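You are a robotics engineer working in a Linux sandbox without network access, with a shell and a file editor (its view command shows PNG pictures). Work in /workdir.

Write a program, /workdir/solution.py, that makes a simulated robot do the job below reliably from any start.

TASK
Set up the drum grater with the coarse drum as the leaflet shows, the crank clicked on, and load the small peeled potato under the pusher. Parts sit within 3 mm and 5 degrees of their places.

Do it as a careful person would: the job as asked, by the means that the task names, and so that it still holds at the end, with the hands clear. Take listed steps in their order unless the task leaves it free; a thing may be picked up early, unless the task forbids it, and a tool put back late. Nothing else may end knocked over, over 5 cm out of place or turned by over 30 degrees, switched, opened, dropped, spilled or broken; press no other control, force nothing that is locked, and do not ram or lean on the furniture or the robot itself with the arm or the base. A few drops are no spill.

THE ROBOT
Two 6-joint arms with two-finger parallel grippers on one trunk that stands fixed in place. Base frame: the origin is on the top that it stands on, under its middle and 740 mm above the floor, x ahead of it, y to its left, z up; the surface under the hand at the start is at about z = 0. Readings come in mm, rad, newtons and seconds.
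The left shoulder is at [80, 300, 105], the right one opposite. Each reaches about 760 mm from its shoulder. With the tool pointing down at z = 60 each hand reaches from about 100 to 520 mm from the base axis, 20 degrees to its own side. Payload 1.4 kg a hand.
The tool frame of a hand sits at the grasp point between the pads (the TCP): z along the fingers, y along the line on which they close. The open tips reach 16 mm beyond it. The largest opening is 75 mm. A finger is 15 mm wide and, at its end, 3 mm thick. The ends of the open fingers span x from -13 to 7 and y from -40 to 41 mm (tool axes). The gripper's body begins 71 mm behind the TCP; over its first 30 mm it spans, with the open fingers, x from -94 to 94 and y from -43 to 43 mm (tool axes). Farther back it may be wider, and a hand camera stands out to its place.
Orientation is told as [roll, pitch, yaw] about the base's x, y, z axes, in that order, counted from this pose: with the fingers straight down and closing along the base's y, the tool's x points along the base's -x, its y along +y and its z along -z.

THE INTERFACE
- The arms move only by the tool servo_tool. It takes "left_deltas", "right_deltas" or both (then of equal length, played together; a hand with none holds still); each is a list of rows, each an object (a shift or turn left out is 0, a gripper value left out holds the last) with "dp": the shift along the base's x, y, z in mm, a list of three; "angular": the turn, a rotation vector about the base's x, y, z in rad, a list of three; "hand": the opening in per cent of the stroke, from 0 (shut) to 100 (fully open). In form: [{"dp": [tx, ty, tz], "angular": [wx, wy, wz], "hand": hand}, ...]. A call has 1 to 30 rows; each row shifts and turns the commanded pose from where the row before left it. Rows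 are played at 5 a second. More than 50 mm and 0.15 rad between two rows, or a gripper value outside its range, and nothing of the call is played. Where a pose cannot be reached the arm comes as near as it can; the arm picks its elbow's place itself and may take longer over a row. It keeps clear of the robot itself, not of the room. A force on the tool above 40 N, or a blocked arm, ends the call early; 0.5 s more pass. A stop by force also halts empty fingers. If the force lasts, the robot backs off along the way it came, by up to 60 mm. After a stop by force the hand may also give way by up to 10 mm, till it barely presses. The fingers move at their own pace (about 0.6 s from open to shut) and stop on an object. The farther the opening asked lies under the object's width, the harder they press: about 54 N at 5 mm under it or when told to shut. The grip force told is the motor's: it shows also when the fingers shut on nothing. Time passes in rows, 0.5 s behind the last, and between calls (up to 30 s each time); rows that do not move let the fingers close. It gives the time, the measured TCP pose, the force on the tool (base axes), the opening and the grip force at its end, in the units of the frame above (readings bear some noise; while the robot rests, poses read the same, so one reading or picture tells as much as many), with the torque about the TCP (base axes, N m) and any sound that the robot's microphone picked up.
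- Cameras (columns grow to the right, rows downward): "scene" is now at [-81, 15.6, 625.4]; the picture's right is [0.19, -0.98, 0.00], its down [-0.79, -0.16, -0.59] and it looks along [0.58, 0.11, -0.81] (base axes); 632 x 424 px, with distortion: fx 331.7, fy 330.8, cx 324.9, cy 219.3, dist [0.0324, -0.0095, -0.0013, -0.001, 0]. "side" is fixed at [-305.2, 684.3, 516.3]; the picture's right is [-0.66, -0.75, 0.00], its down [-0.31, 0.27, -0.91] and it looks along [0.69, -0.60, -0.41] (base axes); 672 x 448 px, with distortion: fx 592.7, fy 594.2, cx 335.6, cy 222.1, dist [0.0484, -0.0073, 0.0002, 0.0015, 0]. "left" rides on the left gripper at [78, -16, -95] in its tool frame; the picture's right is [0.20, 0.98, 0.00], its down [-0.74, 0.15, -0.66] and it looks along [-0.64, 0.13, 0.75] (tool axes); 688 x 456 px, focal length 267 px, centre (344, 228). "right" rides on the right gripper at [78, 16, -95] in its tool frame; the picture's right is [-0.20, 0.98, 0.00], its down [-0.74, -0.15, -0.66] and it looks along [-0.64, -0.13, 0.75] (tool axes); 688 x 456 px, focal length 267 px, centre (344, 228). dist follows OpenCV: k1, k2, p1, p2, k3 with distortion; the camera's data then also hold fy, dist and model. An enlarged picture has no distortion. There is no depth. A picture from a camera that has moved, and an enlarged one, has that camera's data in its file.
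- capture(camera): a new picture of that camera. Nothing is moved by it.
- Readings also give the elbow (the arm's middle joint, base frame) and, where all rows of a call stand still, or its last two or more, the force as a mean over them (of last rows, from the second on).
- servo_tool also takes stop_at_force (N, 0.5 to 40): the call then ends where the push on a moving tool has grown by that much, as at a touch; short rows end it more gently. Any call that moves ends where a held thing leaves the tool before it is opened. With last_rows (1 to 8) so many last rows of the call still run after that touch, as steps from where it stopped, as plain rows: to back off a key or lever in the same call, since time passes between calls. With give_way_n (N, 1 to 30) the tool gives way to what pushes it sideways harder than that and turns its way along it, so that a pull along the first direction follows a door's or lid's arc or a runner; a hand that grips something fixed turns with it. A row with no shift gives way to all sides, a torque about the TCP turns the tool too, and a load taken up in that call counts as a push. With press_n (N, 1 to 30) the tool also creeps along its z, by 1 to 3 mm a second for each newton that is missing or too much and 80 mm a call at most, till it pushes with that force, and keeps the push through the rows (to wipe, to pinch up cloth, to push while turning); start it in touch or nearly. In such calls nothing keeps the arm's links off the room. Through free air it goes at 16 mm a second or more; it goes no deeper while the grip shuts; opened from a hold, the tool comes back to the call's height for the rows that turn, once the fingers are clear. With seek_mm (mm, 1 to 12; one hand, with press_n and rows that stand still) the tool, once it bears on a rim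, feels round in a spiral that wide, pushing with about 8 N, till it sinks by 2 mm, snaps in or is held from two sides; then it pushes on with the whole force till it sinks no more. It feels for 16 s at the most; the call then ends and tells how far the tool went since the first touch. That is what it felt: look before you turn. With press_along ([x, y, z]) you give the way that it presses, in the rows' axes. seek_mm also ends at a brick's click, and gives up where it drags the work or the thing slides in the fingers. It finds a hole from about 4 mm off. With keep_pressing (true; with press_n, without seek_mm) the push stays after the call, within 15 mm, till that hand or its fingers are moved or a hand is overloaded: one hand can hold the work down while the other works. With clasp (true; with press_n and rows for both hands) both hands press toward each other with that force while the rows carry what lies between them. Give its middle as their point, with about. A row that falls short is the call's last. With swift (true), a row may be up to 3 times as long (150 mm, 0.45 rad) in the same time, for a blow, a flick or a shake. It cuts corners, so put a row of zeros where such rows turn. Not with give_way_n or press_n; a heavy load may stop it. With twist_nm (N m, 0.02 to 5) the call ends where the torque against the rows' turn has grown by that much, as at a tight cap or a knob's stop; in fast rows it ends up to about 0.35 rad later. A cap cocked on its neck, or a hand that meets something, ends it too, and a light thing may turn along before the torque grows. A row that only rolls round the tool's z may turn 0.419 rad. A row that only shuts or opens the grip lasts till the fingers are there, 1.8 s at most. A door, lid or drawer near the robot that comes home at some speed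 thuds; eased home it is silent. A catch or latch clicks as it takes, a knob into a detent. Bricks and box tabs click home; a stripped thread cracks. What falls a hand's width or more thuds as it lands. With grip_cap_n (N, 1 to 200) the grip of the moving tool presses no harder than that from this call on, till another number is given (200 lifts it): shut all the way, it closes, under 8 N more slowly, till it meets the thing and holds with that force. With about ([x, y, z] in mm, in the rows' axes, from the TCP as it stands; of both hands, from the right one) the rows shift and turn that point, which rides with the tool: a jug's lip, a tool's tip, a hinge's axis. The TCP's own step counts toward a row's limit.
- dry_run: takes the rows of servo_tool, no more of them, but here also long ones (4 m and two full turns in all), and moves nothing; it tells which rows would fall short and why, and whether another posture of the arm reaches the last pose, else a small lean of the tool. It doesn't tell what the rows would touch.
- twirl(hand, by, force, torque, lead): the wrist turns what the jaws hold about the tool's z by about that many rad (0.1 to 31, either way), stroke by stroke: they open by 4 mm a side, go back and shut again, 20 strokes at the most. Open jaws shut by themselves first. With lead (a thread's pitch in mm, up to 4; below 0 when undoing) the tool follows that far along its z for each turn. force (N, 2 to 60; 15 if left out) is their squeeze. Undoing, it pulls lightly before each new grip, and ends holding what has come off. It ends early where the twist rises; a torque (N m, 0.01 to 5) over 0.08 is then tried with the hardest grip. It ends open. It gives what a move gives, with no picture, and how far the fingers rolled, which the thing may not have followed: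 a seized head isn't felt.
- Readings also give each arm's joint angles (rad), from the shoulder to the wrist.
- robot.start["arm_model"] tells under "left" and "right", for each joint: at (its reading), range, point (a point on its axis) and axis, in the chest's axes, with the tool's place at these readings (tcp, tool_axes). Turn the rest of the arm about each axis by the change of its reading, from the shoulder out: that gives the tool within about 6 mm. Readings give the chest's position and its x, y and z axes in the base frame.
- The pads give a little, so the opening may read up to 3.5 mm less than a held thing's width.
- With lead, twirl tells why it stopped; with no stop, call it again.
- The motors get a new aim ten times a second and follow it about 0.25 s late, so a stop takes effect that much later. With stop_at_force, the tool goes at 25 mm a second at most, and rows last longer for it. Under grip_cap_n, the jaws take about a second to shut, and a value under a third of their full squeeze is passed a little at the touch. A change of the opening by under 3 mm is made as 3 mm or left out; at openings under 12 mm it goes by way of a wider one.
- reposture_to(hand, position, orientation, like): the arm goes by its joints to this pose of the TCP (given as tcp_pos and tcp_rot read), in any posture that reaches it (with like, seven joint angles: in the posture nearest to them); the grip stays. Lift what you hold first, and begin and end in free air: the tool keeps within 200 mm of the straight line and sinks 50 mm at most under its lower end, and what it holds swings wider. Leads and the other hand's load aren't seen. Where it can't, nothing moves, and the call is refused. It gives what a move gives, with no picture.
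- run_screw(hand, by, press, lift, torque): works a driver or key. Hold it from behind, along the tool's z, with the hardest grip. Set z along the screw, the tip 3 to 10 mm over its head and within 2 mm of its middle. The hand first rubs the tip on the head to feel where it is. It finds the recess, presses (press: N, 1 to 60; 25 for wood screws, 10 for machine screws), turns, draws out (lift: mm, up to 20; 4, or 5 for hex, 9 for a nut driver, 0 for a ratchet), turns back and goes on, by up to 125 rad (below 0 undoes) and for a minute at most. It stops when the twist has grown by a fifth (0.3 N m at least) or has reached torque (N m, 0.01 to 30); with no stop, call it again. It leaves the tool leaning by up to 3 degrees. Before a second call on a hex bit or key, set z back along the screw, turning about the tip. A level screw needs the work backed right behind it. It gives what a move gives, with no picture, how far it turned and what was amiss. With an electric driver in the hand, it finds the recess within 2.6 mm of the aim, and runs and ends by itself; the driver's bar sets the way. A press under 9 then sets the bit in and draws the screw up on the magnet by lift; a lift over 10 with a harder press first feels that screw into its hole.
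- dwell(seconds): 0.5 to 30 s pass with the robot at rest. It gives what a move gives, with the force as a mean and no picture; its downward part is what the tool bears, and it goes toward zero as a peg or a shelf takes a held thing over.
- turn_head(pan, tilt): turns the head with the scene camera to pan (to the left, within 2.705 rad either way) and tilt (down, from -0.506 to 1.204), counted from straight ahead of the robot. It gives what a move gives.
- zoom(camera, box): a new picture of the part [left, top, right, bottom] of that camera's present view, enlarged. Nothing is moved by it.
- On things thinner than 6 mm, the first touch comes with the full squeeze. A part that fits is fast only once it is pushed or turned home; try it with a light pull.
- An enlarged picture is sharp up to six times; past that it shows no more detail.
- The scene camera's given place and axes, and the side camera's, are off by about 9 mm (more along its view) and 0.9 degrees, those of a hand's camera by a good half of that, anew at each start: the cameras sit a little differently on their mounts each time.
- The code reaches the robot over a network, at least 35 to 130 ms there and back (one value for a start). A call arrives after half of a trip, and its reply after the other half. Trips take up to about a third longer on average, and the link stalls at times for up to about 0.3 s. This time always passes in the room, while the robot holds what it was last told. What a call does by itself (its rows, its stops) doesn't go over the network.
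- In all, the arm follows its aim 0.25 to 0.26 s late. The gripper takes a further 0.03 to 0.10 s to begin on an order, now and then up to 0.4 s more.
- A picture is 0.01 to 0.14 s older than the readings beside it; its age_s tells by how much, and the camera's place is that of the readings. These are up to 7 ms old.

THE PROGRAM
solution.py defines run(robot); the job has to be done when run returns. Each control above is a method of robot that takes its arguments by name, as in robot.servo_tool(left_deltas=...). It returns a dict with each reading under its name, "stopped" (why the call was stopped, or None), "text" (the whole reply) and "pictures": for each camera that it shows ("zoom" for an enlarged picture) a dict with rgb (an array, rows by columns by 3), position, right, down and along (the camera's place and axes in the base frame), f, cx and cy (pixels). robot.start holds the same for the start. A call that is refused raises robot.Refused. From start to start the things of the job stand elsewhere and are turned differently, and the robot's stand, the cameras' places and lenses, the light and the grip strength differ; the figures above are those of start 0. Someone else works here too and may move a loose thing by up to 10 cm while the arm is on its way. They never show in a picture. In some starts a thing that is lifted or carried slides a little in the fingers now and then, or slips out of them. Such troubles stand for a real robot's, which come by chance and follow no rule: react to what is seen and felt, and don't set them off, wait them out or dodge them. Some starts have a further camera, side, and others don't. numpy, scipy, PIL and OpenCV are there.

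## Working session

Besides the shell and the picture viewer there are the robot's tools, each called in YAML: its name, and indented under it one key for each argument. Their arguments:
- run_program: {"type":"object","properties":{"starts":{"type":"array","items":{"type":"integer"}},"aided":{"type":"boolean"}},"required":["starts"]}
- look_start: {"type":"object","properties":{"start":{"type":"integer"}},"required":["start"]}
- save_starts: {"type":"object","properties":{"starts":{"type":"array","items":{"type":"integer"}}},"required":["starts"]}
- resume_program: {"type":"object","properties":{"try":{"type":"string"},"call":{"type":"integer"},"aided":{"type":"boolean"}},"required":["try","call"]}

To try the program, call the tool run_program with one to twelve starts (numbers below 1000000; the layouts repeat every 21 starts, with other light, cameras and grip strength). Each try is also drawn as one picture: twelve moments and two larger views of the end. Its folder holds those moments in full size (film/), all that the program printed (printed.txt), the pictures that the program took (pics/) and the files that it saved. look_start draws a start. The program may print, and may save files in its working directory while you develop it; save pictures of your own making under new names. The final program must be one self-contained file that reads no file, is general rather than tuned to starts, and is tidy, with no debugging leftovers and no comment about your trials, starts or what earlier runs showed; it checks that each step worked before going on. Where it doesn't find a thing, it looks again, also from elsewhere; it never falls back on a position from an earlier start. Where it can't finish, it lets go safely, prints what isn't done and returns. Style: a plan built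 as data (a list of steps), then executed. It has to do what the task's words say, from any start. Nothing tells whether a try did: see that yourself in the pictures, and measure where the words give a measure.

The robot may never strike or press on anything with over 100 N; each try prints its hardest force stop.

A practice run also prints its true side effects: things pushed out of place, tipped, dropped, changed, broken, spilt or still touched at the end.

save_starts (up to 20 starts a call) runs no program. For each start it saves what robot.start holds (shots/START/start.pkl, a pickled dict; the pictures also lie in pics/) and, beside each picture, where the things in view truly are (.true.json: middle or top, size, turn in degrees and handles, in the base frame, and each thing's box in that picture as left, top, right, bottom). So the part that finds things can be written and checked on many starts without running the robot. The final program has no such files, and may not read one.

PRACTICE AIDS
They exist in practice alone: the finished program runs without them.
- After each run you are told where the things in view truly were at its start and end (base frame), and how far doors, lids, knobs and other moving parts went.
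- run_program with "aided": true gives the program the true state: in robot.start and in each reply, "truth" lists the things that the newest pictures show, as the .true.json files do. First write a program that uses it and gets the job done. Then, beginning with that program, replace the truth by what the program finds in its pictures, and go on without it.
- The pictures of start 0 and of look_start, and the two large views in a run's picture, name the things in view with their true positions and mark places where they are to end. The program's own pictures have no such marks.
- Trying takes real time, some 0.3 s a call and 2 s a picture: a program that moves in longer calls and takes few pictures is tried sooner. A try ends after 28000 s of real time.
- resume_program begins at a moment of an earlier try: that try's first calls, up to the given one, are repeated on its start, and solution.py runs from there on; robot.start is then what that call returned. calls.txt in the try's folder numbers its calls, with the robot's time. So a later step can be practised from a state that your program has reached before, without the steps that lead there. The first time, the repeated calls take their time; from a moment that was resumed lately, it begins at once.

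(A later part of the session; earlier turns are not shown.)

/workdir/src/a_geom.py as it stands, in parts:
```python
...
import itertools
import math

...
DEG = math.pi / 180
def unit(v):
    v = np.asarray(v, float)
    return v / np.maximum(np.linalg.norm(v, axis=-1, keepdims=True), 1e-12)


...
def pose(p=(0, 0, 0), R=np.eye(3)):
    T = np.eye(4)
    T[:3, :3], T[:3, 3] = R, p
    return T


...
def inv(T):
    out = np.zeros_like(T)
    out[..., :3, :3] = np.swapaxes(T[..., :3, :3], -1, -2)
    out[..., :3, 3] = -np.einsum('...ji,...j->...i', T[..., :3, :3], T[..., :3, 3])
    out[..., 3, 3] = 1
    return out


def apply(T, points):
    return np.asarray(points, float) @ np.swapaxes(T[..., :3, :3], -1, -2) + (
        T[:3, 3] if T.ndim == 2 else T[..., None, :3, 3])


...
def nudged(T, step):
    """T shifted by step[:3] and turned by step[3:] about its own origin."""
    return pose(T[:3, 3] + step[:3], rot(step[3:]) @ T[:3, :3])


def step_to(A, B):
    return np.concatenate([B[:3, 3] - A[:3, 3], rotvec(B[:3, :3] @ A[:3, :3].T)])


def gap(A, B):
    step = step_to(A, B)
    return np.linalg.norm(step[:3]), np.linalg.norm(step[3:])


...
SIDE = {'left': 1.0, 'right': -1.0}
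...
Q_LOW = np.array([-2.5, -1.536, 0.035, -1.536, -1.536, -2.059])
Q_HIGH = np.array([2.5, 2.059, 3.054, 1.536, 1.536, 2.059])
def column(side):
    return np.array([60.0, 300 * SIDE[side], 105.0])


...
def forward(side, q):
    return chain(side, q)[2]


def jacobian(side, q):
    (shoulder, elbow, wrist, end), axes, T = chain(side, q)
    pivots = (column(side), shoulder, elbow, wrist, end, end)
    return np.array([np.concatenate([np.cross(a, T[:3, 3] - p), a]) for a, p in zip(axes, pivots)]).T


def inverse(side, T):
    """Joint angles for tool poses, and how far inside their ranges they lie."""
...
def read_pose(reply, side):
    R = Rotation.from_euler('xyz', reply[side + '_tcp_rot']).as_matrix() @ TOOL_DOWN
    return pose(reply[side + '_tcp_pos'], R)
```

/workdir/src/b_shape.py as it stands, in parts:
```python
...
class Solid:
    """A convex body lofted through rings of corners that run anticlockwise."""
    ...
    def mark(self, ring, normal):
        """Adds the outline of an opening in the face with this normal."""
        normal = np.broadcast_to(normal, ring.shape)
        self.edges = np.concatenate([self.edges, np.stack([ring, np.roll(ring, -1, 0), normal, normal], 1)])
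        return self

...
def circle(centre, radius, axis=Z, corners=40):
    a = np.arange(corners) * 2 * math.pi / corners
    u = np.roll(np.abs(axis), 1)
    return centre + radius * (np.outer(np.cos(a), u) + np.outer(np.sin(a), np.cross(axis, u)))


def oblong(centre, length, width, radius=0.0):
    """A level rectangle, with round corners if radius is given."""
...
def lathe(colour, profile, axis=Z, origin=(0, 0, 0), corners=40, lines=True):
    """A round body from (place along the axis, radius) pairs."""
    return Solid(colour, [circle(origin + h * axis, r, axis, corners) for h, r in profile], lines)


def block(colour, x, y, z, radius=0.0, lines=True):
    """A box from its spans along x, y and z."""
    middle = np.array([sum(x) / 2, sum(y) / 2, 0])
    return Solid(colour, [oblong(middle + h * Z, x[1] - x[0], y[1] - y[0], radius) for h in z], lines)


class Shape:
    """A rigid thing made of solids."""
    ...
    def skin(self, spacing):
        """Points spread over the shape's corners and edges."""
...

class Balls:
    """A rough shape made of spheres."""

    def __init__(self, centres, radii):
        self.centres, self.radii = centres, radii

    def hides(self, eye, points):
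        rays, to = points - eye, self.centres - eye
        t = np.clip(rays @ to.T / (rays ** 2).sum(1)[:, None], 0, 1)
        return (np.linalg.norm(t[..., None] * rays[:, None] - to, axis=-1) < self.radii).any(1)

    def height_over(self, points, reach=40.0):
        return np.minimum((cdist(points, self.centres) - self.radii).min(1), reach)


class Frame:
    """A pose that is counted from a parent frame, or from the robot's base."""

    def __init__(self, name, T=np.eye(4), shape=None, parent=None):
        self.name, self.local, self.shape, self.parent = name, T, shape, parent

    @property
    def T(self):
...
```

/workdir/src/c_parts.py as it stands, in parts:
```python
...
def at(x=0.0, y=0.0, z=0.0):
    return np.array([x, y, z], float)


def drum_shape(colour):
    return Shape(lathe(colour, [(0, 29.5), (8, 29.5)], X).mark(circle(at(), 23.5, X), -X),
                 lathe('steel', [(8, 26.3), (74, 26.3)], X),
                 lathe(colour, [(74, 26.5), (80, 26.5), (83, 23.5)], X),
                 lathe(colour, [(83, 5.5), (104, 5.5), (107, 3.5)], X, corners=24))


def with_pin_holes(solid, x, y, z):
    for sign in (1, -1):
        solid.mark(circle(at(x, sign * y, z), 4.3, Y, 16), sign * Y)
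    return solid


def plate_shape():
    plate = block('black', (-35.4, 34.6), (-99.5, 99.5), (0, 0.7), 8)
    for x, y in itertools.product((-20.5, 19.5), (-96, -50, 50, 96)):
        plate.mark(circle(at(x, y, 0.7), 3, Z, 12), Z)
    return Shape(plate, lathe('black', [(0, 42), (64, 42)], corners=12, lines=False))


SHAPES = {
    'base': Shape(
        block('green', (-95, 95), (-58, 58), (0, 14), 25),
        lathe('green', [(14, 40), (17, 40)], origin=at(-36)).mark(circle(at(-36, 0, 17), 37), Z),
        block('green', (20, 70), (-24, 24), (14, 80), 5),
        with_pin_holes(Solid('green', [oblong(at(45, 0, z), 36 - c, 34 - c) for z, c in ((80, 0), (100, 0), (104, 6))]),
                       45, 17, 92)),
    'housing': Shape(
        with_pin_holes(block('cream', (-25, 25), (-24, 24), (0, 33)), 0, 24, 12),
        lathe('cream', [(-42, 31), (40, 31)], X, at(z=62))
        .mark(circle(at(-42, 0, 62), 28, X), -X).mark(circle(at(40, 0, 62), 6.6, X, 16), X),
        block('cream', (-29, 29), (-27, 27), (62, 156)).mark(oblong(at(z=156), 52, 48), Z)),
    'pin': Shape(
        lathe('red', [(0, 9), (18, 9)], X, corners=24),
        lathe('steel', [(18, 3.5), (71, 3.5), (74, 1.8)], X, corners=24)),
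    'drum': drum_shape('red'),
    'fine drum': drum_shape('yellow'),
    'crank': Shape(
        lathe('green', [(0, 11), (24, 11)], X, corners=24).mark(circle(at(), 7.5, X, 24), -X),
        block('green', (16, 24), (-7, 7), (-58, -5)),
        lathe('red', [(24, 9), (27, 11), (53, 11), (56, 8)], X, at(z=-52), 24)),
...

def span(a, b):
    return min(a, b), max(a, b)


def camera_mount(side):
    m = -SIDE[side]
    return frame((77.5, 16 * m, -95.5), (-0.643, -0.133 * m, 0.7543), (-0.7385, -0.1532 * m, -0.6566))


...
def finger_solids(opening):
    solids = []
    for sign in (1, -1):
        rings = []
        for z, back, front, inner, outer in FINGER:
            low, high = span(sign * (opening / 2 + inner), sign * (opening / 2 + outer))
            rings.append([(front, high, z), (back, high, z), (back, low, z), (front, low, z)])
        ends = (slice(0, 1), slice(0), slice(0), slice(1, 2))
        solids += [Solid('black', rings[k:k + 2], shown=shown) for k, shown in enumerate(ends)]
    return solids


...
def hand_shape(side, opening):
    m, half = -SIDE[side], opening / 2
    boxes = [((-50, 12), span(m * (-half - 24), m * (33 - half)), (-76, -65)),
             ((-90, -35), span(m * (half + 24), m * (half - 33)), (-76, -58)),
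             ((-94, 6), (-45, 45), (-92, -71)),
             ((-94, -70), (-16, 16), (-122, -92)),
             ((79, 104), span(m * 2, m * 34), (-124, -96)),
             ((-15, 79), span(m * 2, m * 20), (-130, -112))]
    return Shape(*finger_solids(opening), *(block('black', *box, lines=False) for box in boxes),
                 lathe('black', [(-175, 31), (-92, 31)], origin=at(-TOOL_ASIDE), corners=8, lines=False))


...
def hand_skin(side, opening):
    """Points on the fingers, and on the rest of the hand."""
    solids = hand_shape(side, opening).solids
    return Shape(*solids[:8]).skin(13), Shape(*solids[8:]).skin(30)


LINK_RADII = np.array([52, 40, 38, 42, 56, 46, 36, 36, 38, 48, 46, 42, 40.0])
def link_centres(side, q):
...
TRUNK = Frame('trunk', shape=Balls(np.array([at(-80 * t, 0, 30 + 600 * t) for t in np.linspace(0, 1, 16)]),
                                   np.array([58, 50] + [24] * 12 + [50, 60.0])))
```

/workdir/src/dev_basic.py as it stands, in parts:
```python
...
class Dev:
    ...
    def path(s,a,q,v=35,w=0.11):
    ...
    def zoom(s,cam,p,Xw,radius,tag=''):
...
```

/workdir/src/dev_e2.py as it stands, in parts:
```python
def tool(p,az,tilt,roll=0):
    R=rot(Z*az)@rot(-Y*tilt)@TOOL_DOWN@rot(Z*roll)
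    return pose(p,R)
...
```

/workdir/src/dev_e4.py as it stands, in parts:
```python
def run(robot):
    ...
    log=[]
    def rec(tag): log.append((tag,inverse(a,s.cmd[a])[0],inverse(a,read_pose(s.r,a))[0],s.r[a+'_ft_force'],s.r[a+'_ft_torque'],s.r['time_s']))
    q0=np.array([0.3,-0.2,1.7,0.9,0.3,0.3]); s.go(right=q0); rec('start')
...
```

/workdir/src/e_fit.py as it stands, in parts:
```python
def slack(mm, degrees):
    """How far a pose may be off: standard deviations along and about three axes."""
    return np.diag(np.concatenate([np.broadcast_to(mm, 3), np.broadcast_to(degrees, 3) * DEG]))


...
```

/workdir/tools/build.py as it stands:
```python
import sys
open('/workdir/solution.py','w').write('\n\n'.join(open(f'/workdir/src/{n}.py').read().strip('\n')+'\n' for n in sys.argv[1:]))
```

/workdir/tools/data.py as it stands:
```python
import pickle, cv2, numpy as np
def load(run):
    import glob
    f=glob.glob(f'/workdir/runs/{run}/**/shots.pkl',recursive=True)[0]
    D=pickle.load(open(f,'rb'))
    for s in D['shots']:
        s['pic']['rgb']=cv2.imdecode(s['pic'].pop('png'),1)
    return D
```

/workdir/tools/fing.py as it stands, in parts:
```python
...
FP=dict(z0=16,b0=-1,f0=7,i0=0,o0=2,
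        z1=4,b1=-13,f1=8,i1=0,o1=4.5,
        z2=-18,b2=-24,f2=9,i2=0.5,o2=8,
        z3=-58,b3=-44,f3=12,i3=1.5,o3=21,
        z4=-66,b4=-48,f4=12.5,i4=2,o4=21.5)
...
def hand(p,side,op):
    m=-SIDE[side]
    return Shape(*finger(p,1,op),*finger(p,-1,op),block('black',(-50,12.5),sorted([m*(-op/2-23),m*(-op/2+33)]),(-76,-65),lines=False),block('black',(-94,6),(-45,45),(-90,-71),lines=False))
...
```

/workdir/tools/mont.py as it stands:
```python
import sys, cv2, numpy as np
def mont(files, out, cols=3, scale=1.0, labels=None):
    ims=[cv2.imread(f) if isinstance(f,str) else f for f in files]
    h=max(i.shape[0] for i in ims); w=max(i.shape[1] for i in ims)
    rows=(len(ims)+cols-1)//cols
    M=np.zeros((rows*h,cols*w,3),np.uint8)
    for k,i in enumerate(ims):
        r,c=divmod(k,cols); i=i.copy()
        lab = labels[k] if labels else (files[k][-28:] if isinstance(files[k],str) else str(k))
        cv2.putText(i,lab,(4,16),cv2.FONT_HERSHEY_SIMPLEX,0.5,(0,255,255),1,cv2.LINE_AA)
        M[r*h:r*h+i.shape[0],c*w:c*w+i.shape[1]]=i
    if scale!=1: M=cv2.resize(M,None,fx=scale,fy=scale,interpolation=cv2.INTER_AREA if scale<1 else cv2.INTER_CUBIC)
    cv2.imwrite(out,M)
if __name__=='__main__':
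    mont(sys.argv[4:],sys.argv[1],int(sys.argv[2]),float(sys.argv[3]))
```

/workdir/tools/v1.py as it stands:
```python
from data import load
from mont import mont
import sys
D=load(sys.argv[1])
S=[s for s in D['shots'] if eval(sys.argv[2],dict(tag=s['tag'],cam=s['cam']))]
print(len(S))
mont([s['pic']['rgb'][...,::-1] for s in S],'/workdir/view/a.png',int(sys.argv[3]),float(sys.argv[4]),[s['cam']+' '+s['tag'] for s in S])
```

```bash
cd /workdir
cat tools/fing.py; cat tools/fing_new.json; cd tools; python v1.py 009_start17 "tag=='fingers'" 2 0.9
```

```text
from dims import *
import pickle, glob, scipy.sparse as sp
# sections: z, xback, xfront, yin, yout
FP=dict(z0=16,b0=-1,f0=7,i0=0,o0=2,
        z1=4,b1=-13,f1=8,i1=0,o1=4.5,
        z2=-18,b2=-24,f2=9,i2=0.5,o2=8,
        z3=-58,b3=-44,f3=12,i3=1.5,o3=21,
        z4=-66,b4=-48,f4=12.5,i4=2,o4=21.5)
if os.path.exists('fing.json'): FP=json.load(open('fing.json'))
def finger(p,sg,op):
    rings=[]
    for k in (4,3,2,1,0):
        z,b,f,i,o=(p[c+str(k)] for c in 'zbfio')
        ys=sorted([sg*(op/2+i),sg*(op/2+o)])
        rings.append([[f,ys[1],z],[b,ys[1],z],[b,ys[0],z],[f,ys[0],z]])
    return [Solid('black',rings[0:2],shown=slice(0,1)),Solid('black',rings[1:3],shown=slice(0,0)),Solid('black',rings[2:4],shown=slice(0,0)),Solid('black',rings[3:5],shown=slice(1,2))]
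def hand(p,side,op):
    m=-SIDE[side]
    return Shape(*finger(p,1,op),*finger(p,-1,op),block('black',(-50,12.5),sorted([m*(-op/2-23),m*(-op/2+33)]),(-76,-65),lines=False),block('black',(-94,6),(-45,45),(-90,-71),lines=False))
def mount(side):
    m=-SIDE[side]; return frame([77.5,16*m,-95.5],[-0.643,-0.133*m,0.7543],[-0.7385,-0.1532*m,-0.6566])
if __name__=='__main__':
    G=[]
    for s in range(0,40):
        if os.path.exists(f'../shots/{s}/start.pkl'):
            d=pickle.load(open(f'../shots/{s}/start.pkl','rb'))
            for a in SIDE: G.append((a,[(d['pictures'][a],d[a+'_opening'])]))
    D=load('008_start1')
    for a in SIDE: G.append((a,[(s['pic'],s['read'][a+'_opening']) for s in D['shots'] if s['tag']=='fingers' and s['cam']==a]))
    G=G[-2:]+G[:int(sys.argv[2])]
    R=[]
    for a,pics in G:
        cam=Frame('cam',mount(a)); fit=Fit({cam:slack(4,0.35)},[]); prs=[]
        for p,op in pics:
            v=View(cam,p); v.colours=v.colours[5:6]*8; t=Frame('hand',shape=hand(FP,a,op)); t.op=op
            fit.lock(v,t,-1); prs.append((v,t))
        fit.pairs=prs; R.append((a,fit))
    names=[k for k in FP if k not in('z1','z2')]; P0=dict(FP)
    for spread in eval(sys.argv[1]):
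        n=len(names)+6*len(R); o=len(names); terms=[]; u0=np.zeros(n); cache={}
        for a,fit in R:
            for v,t in fit.pairs:
                key=(a,round(t.op))
                if key not in cache:
                    sh=hand(FP,a,t.op); cache[key]=sh,[(hand({**FP,k:FP[k]+0.01},a,t.op).edges-sh.edges)/0.01 for k in names]
                t.shape,dS=cache[key]
                tr=Trace(v,t,[],500); tr.find_edges(int(2.5*spread+2))
                rows=np.zeros((len(tr),n)); rows[:,o:o+6]=np.einsum('ni,nij->nj',tr.normal,fit.flow(tr))
                for i,d in enumerate(dS):
                    dd=d[tr.edge,0]+tr.t[:,None]*(d[tr.edge,1]-d[tr.edge,0])
                    rows[:,i]=((v.project(tr.own+0.01*dd)-tr.pixels)*tr.normal).sum(1)/0.01
                terms.append((tr,sp.csr_matrix(rows),100/len(tr)/0.25))
            u0[o:o+6]=fit.u; o+=6
        info=np.ones(n); info[:len(names)]=1/3.0**2; u0[:len(names)]=[FP[k]-P0[k] for k in names]
        for k,val,sd in(('z0',16,0.3),('i0',0,0.3),('i1',0,0.3)): info[names.index(k)]=1/sd**2; u0[names.index(k)]=FP[k]-val
        step=np.zeros(n)
        for it in range(6):
            H=np.diag(info); g=-info*(u0+step)
            for tr,rows,w in terms:
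                miss,sure=tr.weigh(rows@step,spread); W=rows.T.multiply(sure*w/max(1,spread)); H=H+(W@rows).toarray(); g=g+W@miss
            step=step+np.linalg.solve(H,g)
        for i,k in enumerate(names): FP[k]=float(FP[k]+step[i])
        o=len(names)
        for a,fit in R: fit.set(fit.u+step[o:o+6]); o+=6
    for k in range(5): print([round(FP[c+str(k)],1) for c in 'zbfio'])
    json.dump(FP,open('fing_new.json','w'))
    U=np.array([f.u for a,f in R])*[4,4,4,.35,.35,.35]; print(U.mean(0).round(2),U.std(0).round(2))
    for (a,fit),u in list(zip(R,U))[:26]:
        for v,t in fit.pairs: t.shape=hand(FP,a,t.op)
        fit.finish(); print(a[0],u.round(1),[round(x,2) for x in fit.support.values()],end=' | ')
    ims=[]
    for a,fit in R[1:4]:
        for v,t in fit.pairs[::3]:
            t.shape=hand(FP,a,t.op); v.rgb=(255*(v.rgb/255.)**0.6).astype(np.uint8)
            ims.append(draw(v,[t],[],2,500)[280:880,40:1330])
    mont(ims[:4],'/workdir/view/a.png',2,0.75)
{"z0": 11.17358987033471, "b0": -2.544727705123685, "f0": 7.2125501563673895, "i0": -0.297830264757238, "o0": 2.310098592123288, "z1": 4, "b1": -9.80870028441746, "f1": 7.500495733691719, "i1": -0.44207305300254074, "o1": 3.3193933954647097, "z2": -18, "b2": -28.251889002313682, "f2": 8.42324434926652, "i2": 0.31188235317752955, "o2": 6.886755818173328, "z3": -54.229515161771936, "b3": -64.185140172281, "f3": 8.050683086811084, "i3": 3.203003246329552, "o3": 22.499923613519712, "z4": -64.63091078670655, "b4": -59.55572023167393, "f4": 5.2820225486074985, "i4": 4.9108022120298545, "o4": 25.42859826080805}6
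```

View /workdir/view/a.png

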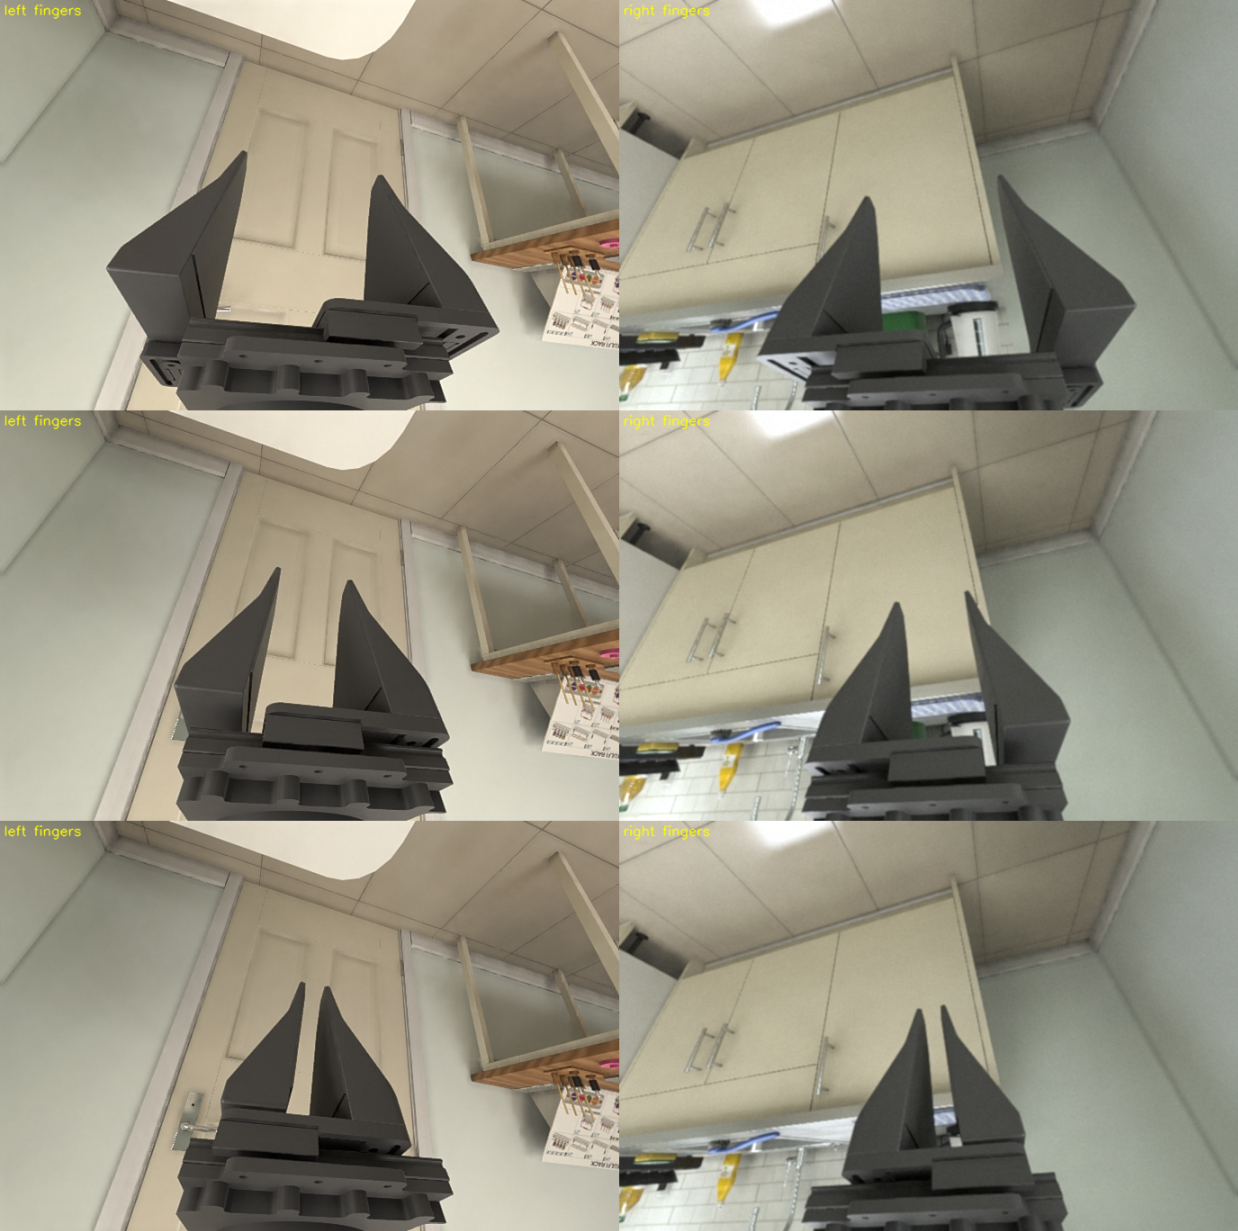

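```bash
cd /workdir/tools && python - <<'E'
s=open('fing.py').read()
s=s.replace("if os.path.exists('fing.json'): FP=json.load(open('fing.json'))","""FP=dict(z0=11.5,b0=-2.5,f0=7.2,i0=0,o0=2.3,z1=4,b1=-9.8,f1=7.5,i1=0,o1=3.3,z2=-8,b2=-19,f2=8,i2=0,o2=5,z3=-18,b3=-28,f3=8.4,i3=0.3,o3=7,z4=-34,b4=-44,f4=8.3,i4=1.5,o4=13.8)
if os.path.exists('fing2.json'): FP=json.load(open('fing2.json'))""")
s=s.replace("Solid('black',rings[0:2],shown=slice(0,1))","Solid('black',rings[0:2],shown=slice(0,0))")
s=s.replace("""    G=G[-2:]+G[:int(sys.argv[2])]""","""    for run in('009_start17','009_start11','009_start24'):
        D=load(run)
        for a in SIDE: G.append((a,[(s['pic'],s['read'][a+'_opening']) for s in D['shots'] if s['tag']=='fingers' and s['cam']==a]))
    G=G[-8:]+G[:int(sys.argv[2])]""")
s=s.replace("slack(4,0.35)","slack(4,0.2)").replace("[4,4,4,.35,.35,.35]","[4,4,4,.2,.2,.2]").replace("not in('z1','z2')","not in('z1','z2','z3','z4')")
s=s.replace("(('z0',16,0.3),('i0',0,0.3),('i1',0,0.3))","(('z0',14,3),('i0',0,1),('i1',0,1))")
s=s.replace("[:26]","[:8]").replace("R[1:4]","R[2:4]").replace("fit.pairs[::3]","fit.pairs[::2]").replace("[280:880,40:1330]","[300:700,300:1150]").replace("2,0.75)","2,1)")
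open('fing.py','w').write(s)
E
time python fing.py "[2,2,1.5,1.2,1,1,0.8]" 60
```

```text
[9.2, -3.5, 6.8, -0.0, 2.6]
[4, -8.6, 6.9, -0.1, 3.6]
[-8, -19.8, 7.0, 0.3, 5.6]
[-18, -28.7, 7.0, 0.9, 7.5]
[-34, -43.3, 7.1, 1.9, 14.2]
[ 0.14  0.06 -4.29  0.02 -0.01  0.06] [5.45 3.15 5.52 0.22 0.18 0.3 ]
l [-7.3  4.2  0.2  0.2  0.3  0.2] [0.89, 0.95, 0.93, 0.21] | r [-4.2  3.  -1.8  0.2 -0.4  0.4] [0.82, 0.75, 0.87, 0.14] | l [ -1.6  -1.1 -11.4  -0.1  -0.2   0.3] [0.85, 0.83, 0.91] | r [ 9.  -0.6 -6.5  0.3  0.6 -0.5] [0.81, 0.79, 0.86] | l [-8.   0.4  0.6  0.  -0.3  0.7] [0.78, 0.84, 0.71] | r [ 0.6  2.8 -4.7  0.  -0.  -0. ] [0.87, 0.85, 0.93] | l [-11.4  -1.5   0.2  -0.1  -0.1   0.4] [0.88, 0.86, 0.84] | r [ 2.   1.3 -5.5  0.5 -0.1  0.2] [0.84, 0.84, 0.92] | 
real	0m20.140s
user	0m17.626s
sys	0m2.351s
```

View /workdir/view/a.png

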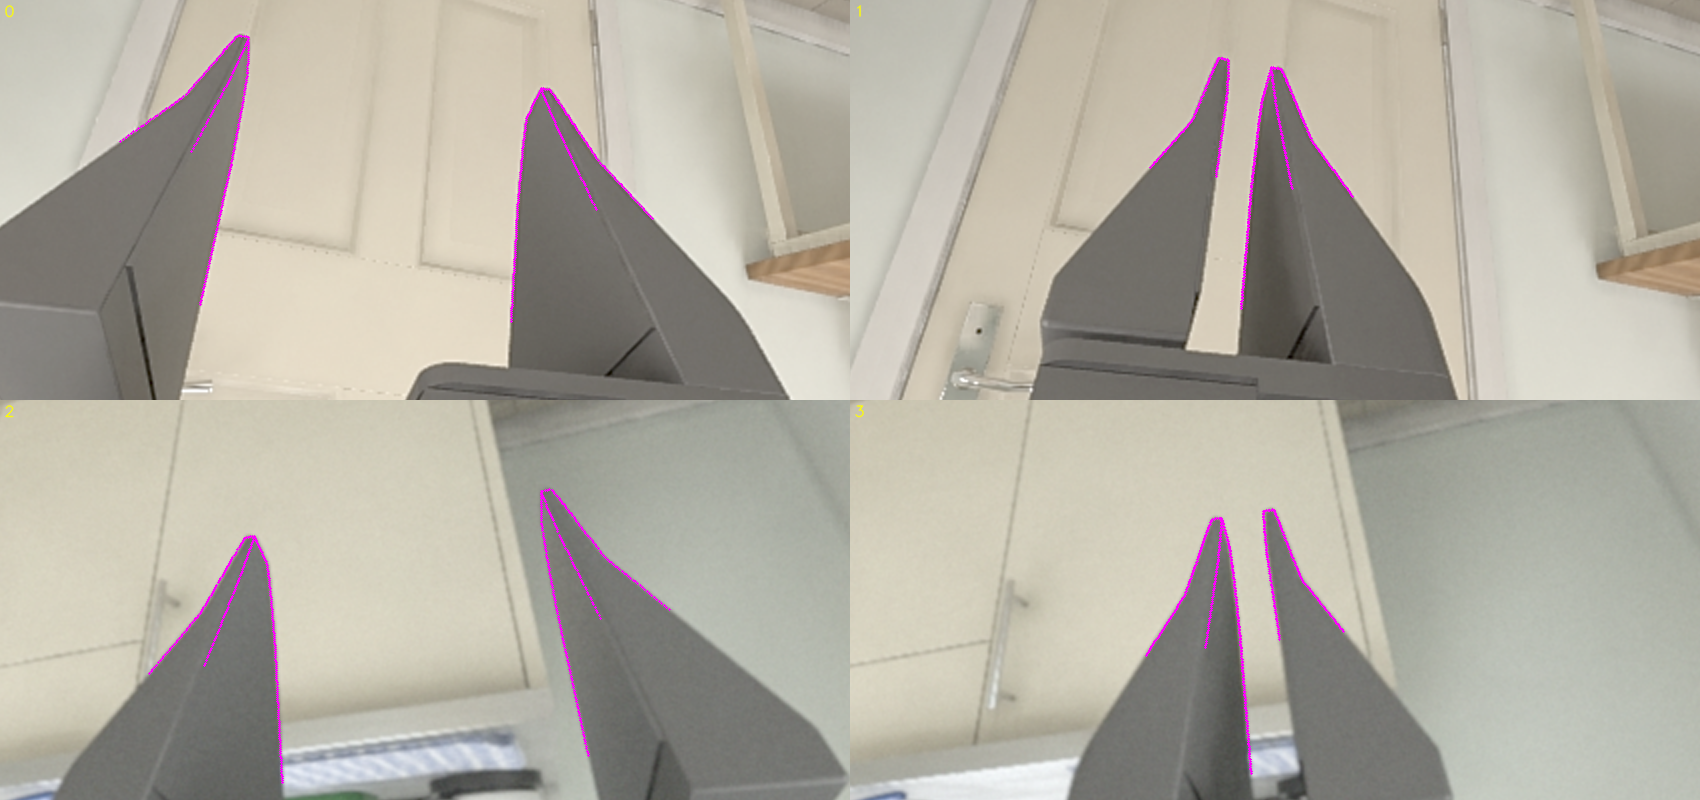

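```bash
cd /workdir
python - <<'E'
s=open('src/c_parts.py').read()
i=s.index("def drum_shape"); j=s.index("def span(a, b)")
new='''def drum_shape(colour):
    return Shape(lathe(colour, [(0, 29.5), (8.1, 29.5)], X).mark(circle(at(), 23.8, X), -X),
                 lathe('steel', [(8.1, 26.3), (74, 26.3)], X),
                 lathe(colour, [(74, 26.8), (80.2, 26.8), (83.7, 23.8)], X),
                 lathe(colour, [(83.7, 5.8), (104, 5.8), (107, 4)], X, corners=24))


def with_pin_holes(solid, x, y, z):
    for sign in (1, -1):
        solid.mark(circle(at(x, sign * y, z), 4.1, Y, 16), sign * Y)
    return solid


def plate_shape():
    plate = block('black', (-35.7, 34), (-99.4, 99.4), (0, 0.7), 8.8)
    for x, y in itertools.product((-20.8, 19.2), (-96.2, -49.8, 49.8, 96.2)):
        plate.mark(circle(at(x, y, 0.7), 3, Z, 12), Z)
    return Shape(plate, lathe('black', [(0, 42), (64, 42)], corners=12, lines=False))


SHAPES = {
    'base': Shape(
        block('green', (-95, 95), (-58, 58), (0, 13.8), 24.6),
        lathe('green', [(13.8, 41.1), (17.6, 41.1)], origin=at(-36)),
        block('green', (20.3, 69.7), (-23.7, 23.7), (13.8, 80), 4),
        with_pin_holes(Solid('green', [oblong(at(45, 0, z), 36 - c, 34 - c)
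                                       for z, c in ((80, 0), (99.8, 0), (104, 5.8))]), 45, 17, 92)),
    'housing': Shape(
        with_pin_holes(block('cream', (-25, 25), (-24, 24), (0, 33.1)), 0, 24, 12.1),
        lathe('cream', [(-42.2, 31.7), (40.1, 31.7)], X, at(z=62))
        .mark(circle(at(-42.2, 0, 62), 27.6, X), -X).mark(circle(at(40.1, 0, 62), 6.6, X, 16), X),
        block('cream', (-29, 29), (-27, 27), (62, 156)).mark(oblong(at(z=156), 52, 48), Z)),
    'pin': Shape(
        lathe('red', [(0, 9), (17.4, 9)], X, corners=24),
        lathe('steel', [(17.4, 3.55), (72.3, 3.55), (74, 2)], X, corners=24)),
    'drum': drum_shape('red'),
    'fine drum': drum_shape('yellow'),
    'crank': Shape(
        lathe('green', [(0, 11), (23.8, 11)], X, corners=24).mark(circle(at(), 7.85, X, 24), -X),
        block('green', (18.1, 24), (-7.2, 7.2), (-57.3, -5)),
        lathe('red', [(24.5, 8), (28.2, 10.9), (54.4, 10.9), (56, 9)], X, at(z=-52), 24)),
    'pusher': Shape(
        block('green', (-24.6, 24.6), (-22.7, 22.7), (0, 47), 3),
        block('green', (-29, 29), (-27, 27), (47, 50.4), 5),
        lathe('green', [(50.4, 8.8), (60.6, 8.8)], corners=24),
        lathe('green', [(60.6, 8.8), (64.5, 14.8), (74, 14.8)], corners=24)),
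    'bowl': Bowl('steel', [(0, 36), (10, 41.9), (21, 46.2), (47, 49.8)]),
    'potato': Shape(lathe('potato', [(-23 * math.cos(a), 21 * math.sin(a)) for a in np.linspace(0.2, 2.94, 11)],
                          X, corners=20)),
    'board': Shape(block('wood', (-125, 125), (-115, 115), (0, 10), 10)),
    'plate': plate_shape(),
}

# Sections through a finger: z, back and front along x, inner and outer face beyond the gap.
FINGER = ((-61, -62, 7.3, 4, 25), (-50, -63, 7.3, 3.2, 22.5), (-29.5, -43.3, 7.2, 1.9, 14.2),
          (-13.5, -28.7, 7.1, 0.9, 7.5), (-3.5, -19.8, 7.1, 0.3, 5.6), (8.5, -8.6, 7, 0, 3.6),
          (13.7, -3.5, 6.9, 0, 2.6))


'''
s=s[:i]+new+s[j:]
s=s.replace("""        ends = (slice(0, 1), slice(0), slice(0), slice(1, 2))
        solids += [Solid('black', rings[k:k + 2], shown=shown) for k, shown in enumerate(ends)]
""","""        solids += [Solid('black', rings[k:k + 2], k > 1, slice(1, 2 if k == 5 else 0)) for k in range(6)]
""")
s=s.replace("""    solids = hand_shape(side, opening).solids
    return Shape(*solids[:8]).skin(13), Shape(*solids[8:]).skin(30)""","""    solids = hand_shape(side, opening).solids
    return Shape(*solids[:12]).skin(13), Shape(*solids[12:]).skin(30)""")
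s=s.replace("(-50, 12), span(m * (-half - 24), m * (33 - half)), (-76, -65))","(-50, 12), span(m * (-half - 24), m * (33 - half)), (-76, -60))")
s=s.replace("np.array([58, 50] + [24] * 12 + [50, 60.0])","np.array([70, 65] + [45] * 12 + [65, 75.0])")
open('src/c_parts.py','w').write(s)
s=open('src/b_shape.py').read()
s=s.replace('''class Balls:''','''class Bowl(Shape):
    """A round shape that is open at the top, so that a finger can reach in."""

    def __init__(self, colour, profile):
        super().__init__(lathe(colour, profile))
        corners = np.array([(0, 0), *profile], float)
        self.wall = np.concatenate([np.linspace(a, b, 16) for a, b in zip(corners, corners[1:])])

    def height_over(self, points, reach=40.0):
        out = np.full(len(points), reach)
        near = (np.abs(points - self.centre) < self.half + reach).all(1)
        flat = np.column_stack([points[near, 2], np.hypot(points[near, 0], points[near, 1])])
        out[near] = np.minimum(cdist(flat, self.wall).min(1) - 1, reach)
        return out


class Balls:''')
s=s.replace('''    def __init__(self, name, T=np.eye(4), shape=None, parent=None):
        self.name, self.local, self.shape, self.parent = name, T, shape, parent
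''','''    def __init__(self, name, T=np.eye(4), shape=None, parent=None):
        self.name, self.local, self.shape, self.parent = name, T, shape, parent
        self.slack = np.zeros((6, 6))
''')
open('src/b_shape.py','w').write(s)
E
cat > src/g_arm.py <<'E'
# ----------------------------------------------------------------------------
# Moving the arms
# ----------------------------------------------------------------------------

STROKE = 75.0
STIFFNESS = np.array([80e3, 80e3, 80e3, 10e3, 10e3, 10e3])      # N mm per rad
DEAD_BAND = np.array([0.007, 0.013, 0.012, 0.015, 0.013, 0.008])  # rad, to either side
LASTING_ERROR, PASSING_ERROR = 1.1 * DEG, 0.35 * DEG              # of a joint's reading
NO_WRENCH = np.zeros(6)


class Trouble(Exception):
    """Something went wrong that another go may mend."""


def wrench_at(hand, point, force, torque=(0, 0, 0)):
    """A force at a point and a torque, as a wrench about the tool."""
    return np.concatenate([force, np.cross(point - hand[:3, 3], force) + torque])


class Arm:
    """One arm: where it truly is, and the aims that bring its soft, sticky joints elsewhere."""

    def __init__(self, side, reply):
        self.side, self.held = side, None
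        self.hand, self.links = Frame(side + ' hand'), Frame(side + ' arm')
        self.camera = Frame(side, camera_mount(side), parent=self.hand)
        self.aim = self.read = inverse(side, read_pose(reply, side))[0]
        self.band, self.heading, self.trust = DEAD_BAND.copy(), np.zeros(6), 0.0
        self.errors = np.zeros(12)
        self.spread = np.diag(np.repeat([LASTING_ERROR, PASSING_ERROR], 6) ** 2)
        self.update(reply)

    @property
    def offset(self):
        return self.errors[:6] + self.errors[6:]

    @property
    def q(self):
        return self.read + self.offset

    def update(self, reply):
        read = inverse(self.side, read_pose(reply, self.side))[0]
        keep = np.concatenate([np.ones(6), np.full(6, math.exp(-np.linalg.norm(read - self.read) / 0.7))])
        self.errors = keep * self.errors
        self.spread = np.outer(keep, keep) * self.spread + np.diag((1 - keep ** 2) * PASSING_ERROR ** 2)
        self.read, self.opening = read, float(np.clip(reply[self.side + '_opening'], 0, STROKE))
        self.force = np.array(reply[self.side + '_ft_force'])
        self.place()

    def place(self):
        both = np.hstack([np.eye(6), np.eye(6)])
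        self.root = np.linalg.cholesky(both @ self.spread @ both.T + np.eye(6) * (0.04 * DEG) ** 2)
        self.hand.local, self.hand.shape = forward(self.side, self.q), hand_shape(self.side, round(self.opening))
        self.hand.slack = jacobian(self.side, self.q) @ self.root
        self.links.shape = Balls(link_centres(self.side, self.q), LINK_RADII)

    def learn(self, u, covariance):
        """Takes in what a picture has told about the hand's pose, in units of its slack."""
        gain = self.spread @ np.vstack([np.eye(6), np.eye(6)]) @ np.linalg.inv(self.root).T
        self.errors = self.errors + gain @ u
        self.spread = self.spread - gain @ (np.eye(6) - covariance) @ gain.T
        self.place()

    def solve(self, T):
        q, room = inverse(self.side, T)
        if np.min(room) < 0:
            raise Trouble('the %s hand cannot reach there' % self.side)
        return q

    def load(self):
        """The wrench that bears what the hand holds."""
        if self.held is None:
            return NO_WRENCH
        return wrench_at(self.hand.T, self.held.centre, PARTS[self.held.name].weight * Z)

    def rows(self, postures, wrench):
        """Rows that lead through the postures, aiming past the joints' friction."""
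        wrench = wrench + self.load()
        last, aim, rows = self.q, forward(self.side, self.aim), []
        self.run = np.zeros(6)
        for q in postures:
            change, last = q - last, q
            heading = np.where(np.abs(change) > 2e-4, np.sign(change), self.heading)
            self.run = np.where(heading == self.heading, self.run, 0) + np.abs(change)
            self.heading = heading
            self.bend = jacobian(self.side, q).T @ wrench / STIFFNESS
            self.aim = np.clip(q - self.offset + self.band * heading + self.bend, Q_LOW, Q_HIGH)
            step = step_to(aim, forward(self.side, self.aim))
            count = int(max(np.linalg.norm(step[:3]) / 49, np.linalg.norm(step[3:]) / 0.147)) + 1
            rows += [{'dp': (step[:3] / count).tolist(), 'angular': (step[3:] / count).tolist()}] * count
            aim = forward(self.side, self.aim)
        return rows

    def adapt(self):
        """Learns from where a move through free air has left the joints."""
        miss = np.where(self.run > 0.004, self.aim - self.bend - self.band * self.heading - self.read, 0)
        self.aim = self.aim - (0.8 - 0.5 * self.trust) * miss
        self.band = np.clip(self.band + 0.08 * self.trust * miss * self.heading, 0.4 * DEAD_BAND, 2 * DEAD_BAND)
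        self.trust += 0.5 * (1 - self.trust)

    def lose_aim(self):
        """After a stop, the aim lies about where the arm is."""
        self.aim, self.bend, self.heading, self.trust = self.read, np.zeros(6), np.zeros(6), 0.0

    def along_joints(self, goal, pace=1.0):
        """Postures on the straight way in joint space, slow at both ends."""
        poses = forward(self.side, np.linspace(self.q, goal, 9))
        mm, rad = 8 * np.max([gap(A, B) for A, B in zip(poses, poses[1:])], 0)
        count = int(1.5 * max(mm / 40, rad / 0.12) / pace) + 2
        t = np.arange(1, count + 1) / count
        return self.q + (3 * t ** 2 - 2 * t ** 3)[:, None] * (goal - self.q)

    def along_line(self, T, stride=8.0):
        """Postures on the straight way to a pose of the hand."""
        step = step_to(self.hand.T, T)
        count = int(max(np.linalg.norm(step[:3]) / stride, np.linalg.norm(step[3:]) * 180 / stride)) + 1
        return self.solve(np.array([nudged(self.hand.T, step * k / count) for k in range(1, count + 1)]))


class Body:
    """Both arms, and the calls that move them."""

    def __init__(self, robot):
        self.robot, self.heard = robot, ''
        self.arms = {side: Arm(side, robot.start) for side in SIDE}

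    def note(self, reply):
        for arm in self.arms.values():
            arm.update(reply)
        self.heard += ''.join(line for line in reply['text'].splitlines() if 'sound' in line or 'heard' in line)
        return reply

    def play(self, paths, wrenches=None):
        """Plays postures for one arm or both; with wrenches the arms are taken to be in touch."""
        rows = {arm: arm.rows(path, (wrenches or {}).get(arm, NO_WRENCH)) for arm, path in paths.items()}
        count = max(map(len, rows.values()))
        for first in range(0, count, 30):
            reply = self.note(self.robot.servo_tool(**{
                arm.side + '_deltas': (own + [{}] * (count - len(own)))[first:first + 30]
                for arm, own in rows.items()}))
            cut = re.search(r'.*(stopped|out of reach|short by).*', reply['text'])
            if cut or reply['stopped']:
                for arm in rows:
                    arm.lose_aim()
                raise Trouble('a move ended early: %s' % (reply['stopped'] or cut.group(0)))
        for arm in paths if wrenches is None else ():
            arm.adapt()

    def line(self, arm, T, stride=8.0):
        self.play({arm: arm.along_line(T, stride)})

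    def settle(self, arm, T, point=(0, 0, 0), within=0.8):
        """Goes to a pose, and mends it till the given point of the hand's frame lies right."""
        self.line(arm, T, 5)
        for _ in range(6):
            if np.linalg.norm(apply(T, point) - apply(arm.hand.T, point)) < within and gap(arm.hand.T, T)[1] < DEG:
                break
            self.line(arm, T, 5)

    def relax(self, arm, wrench=NO_WRENCH):
        """Takes the tension out of an arm that is in touch."""
        arm.heading = np.zeros(6)
        self.play({arm: [arm.q, arm.q]}, {arm: wrench})

    def fingers(self, arm, opening, force=200):
        rows = [{'hand': float(np.clip(100 * opening / STROKE, 0, 100))}, {}, {}]
        self.note(self.robot.servo_tool(**{arm.side + '_deltas': rows}, grip_cap_n=force))
E
sed -i 's/^import math$/import math\nimport re/' src/a_geom.py
cat > src/dev_e6.py <<'E'
import pickle
PARK={'left':np.array([1.65,-0.1,1.55,1.3,0,0]),'right':np.array([-1.65,-0.1,1.55,1.3,0,0])}
def run(robot):
    B=Body(robot); arms=list(B.arms.values()); shots=[]
    def keep(tag,cam,p,r):
        p=dict(p); p['png']=cv2.imencode('.png',p.pop('rgb'))[1]
        shots.append(dict(tag=tag,cam=cam,pic=p,read={k:v for k,v in r.items() if k not in('pictures','text')}))
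    T={t['name']:t for t in robot.start['truth']}
    for a in SIDE: keep('start',a,robot.start['pictures'][a],robot.start)
    def up(arm):
        H=arm.hand.T; across=np.cross(Z,unit((H[:3,3]-column(arm.side))*[1,1,0]))
        return arm.along_line(nudged(H,np.concatenate([(220-H[2,3])*Z,-0.45*across])),14)
    B.play({a:up(a) for a in arms})
    B.play({a:a.along_joints(PARK[a.side]) for a in arms})
    print([ (a.q-PARK[a.side]).round(3) for a in arms])
    r=B.note(robot.turn_head(pan=-0.1,tilt=0.95))
    r=robot.capture(camera='scene'); p=r['pictures']['scene']; keep('all','scene',p,r)
    for t in r['truth']: T[t['name']]=t
    H,W=p['rgb'].shape[:2]
    for j in range(3):
        for i in range(3):
            w,h=W//3+8,H//3+6; x,y=(W-w)*i//2,(H-h)*j//2
            r=robot.zoom(camera='scene',box=[x,y,x+w,y+h]); keep('tile','scene_zoom',r['pictures']['zoom'],r)
    pickle.dump(dict(shots=shots,extra=T),open('shots.pkl','wb'))
E
python tools/build.py a_geom b_shape c_parts g_arm dev_e6 && python -c "import solution"
```

```text
(no output)
```

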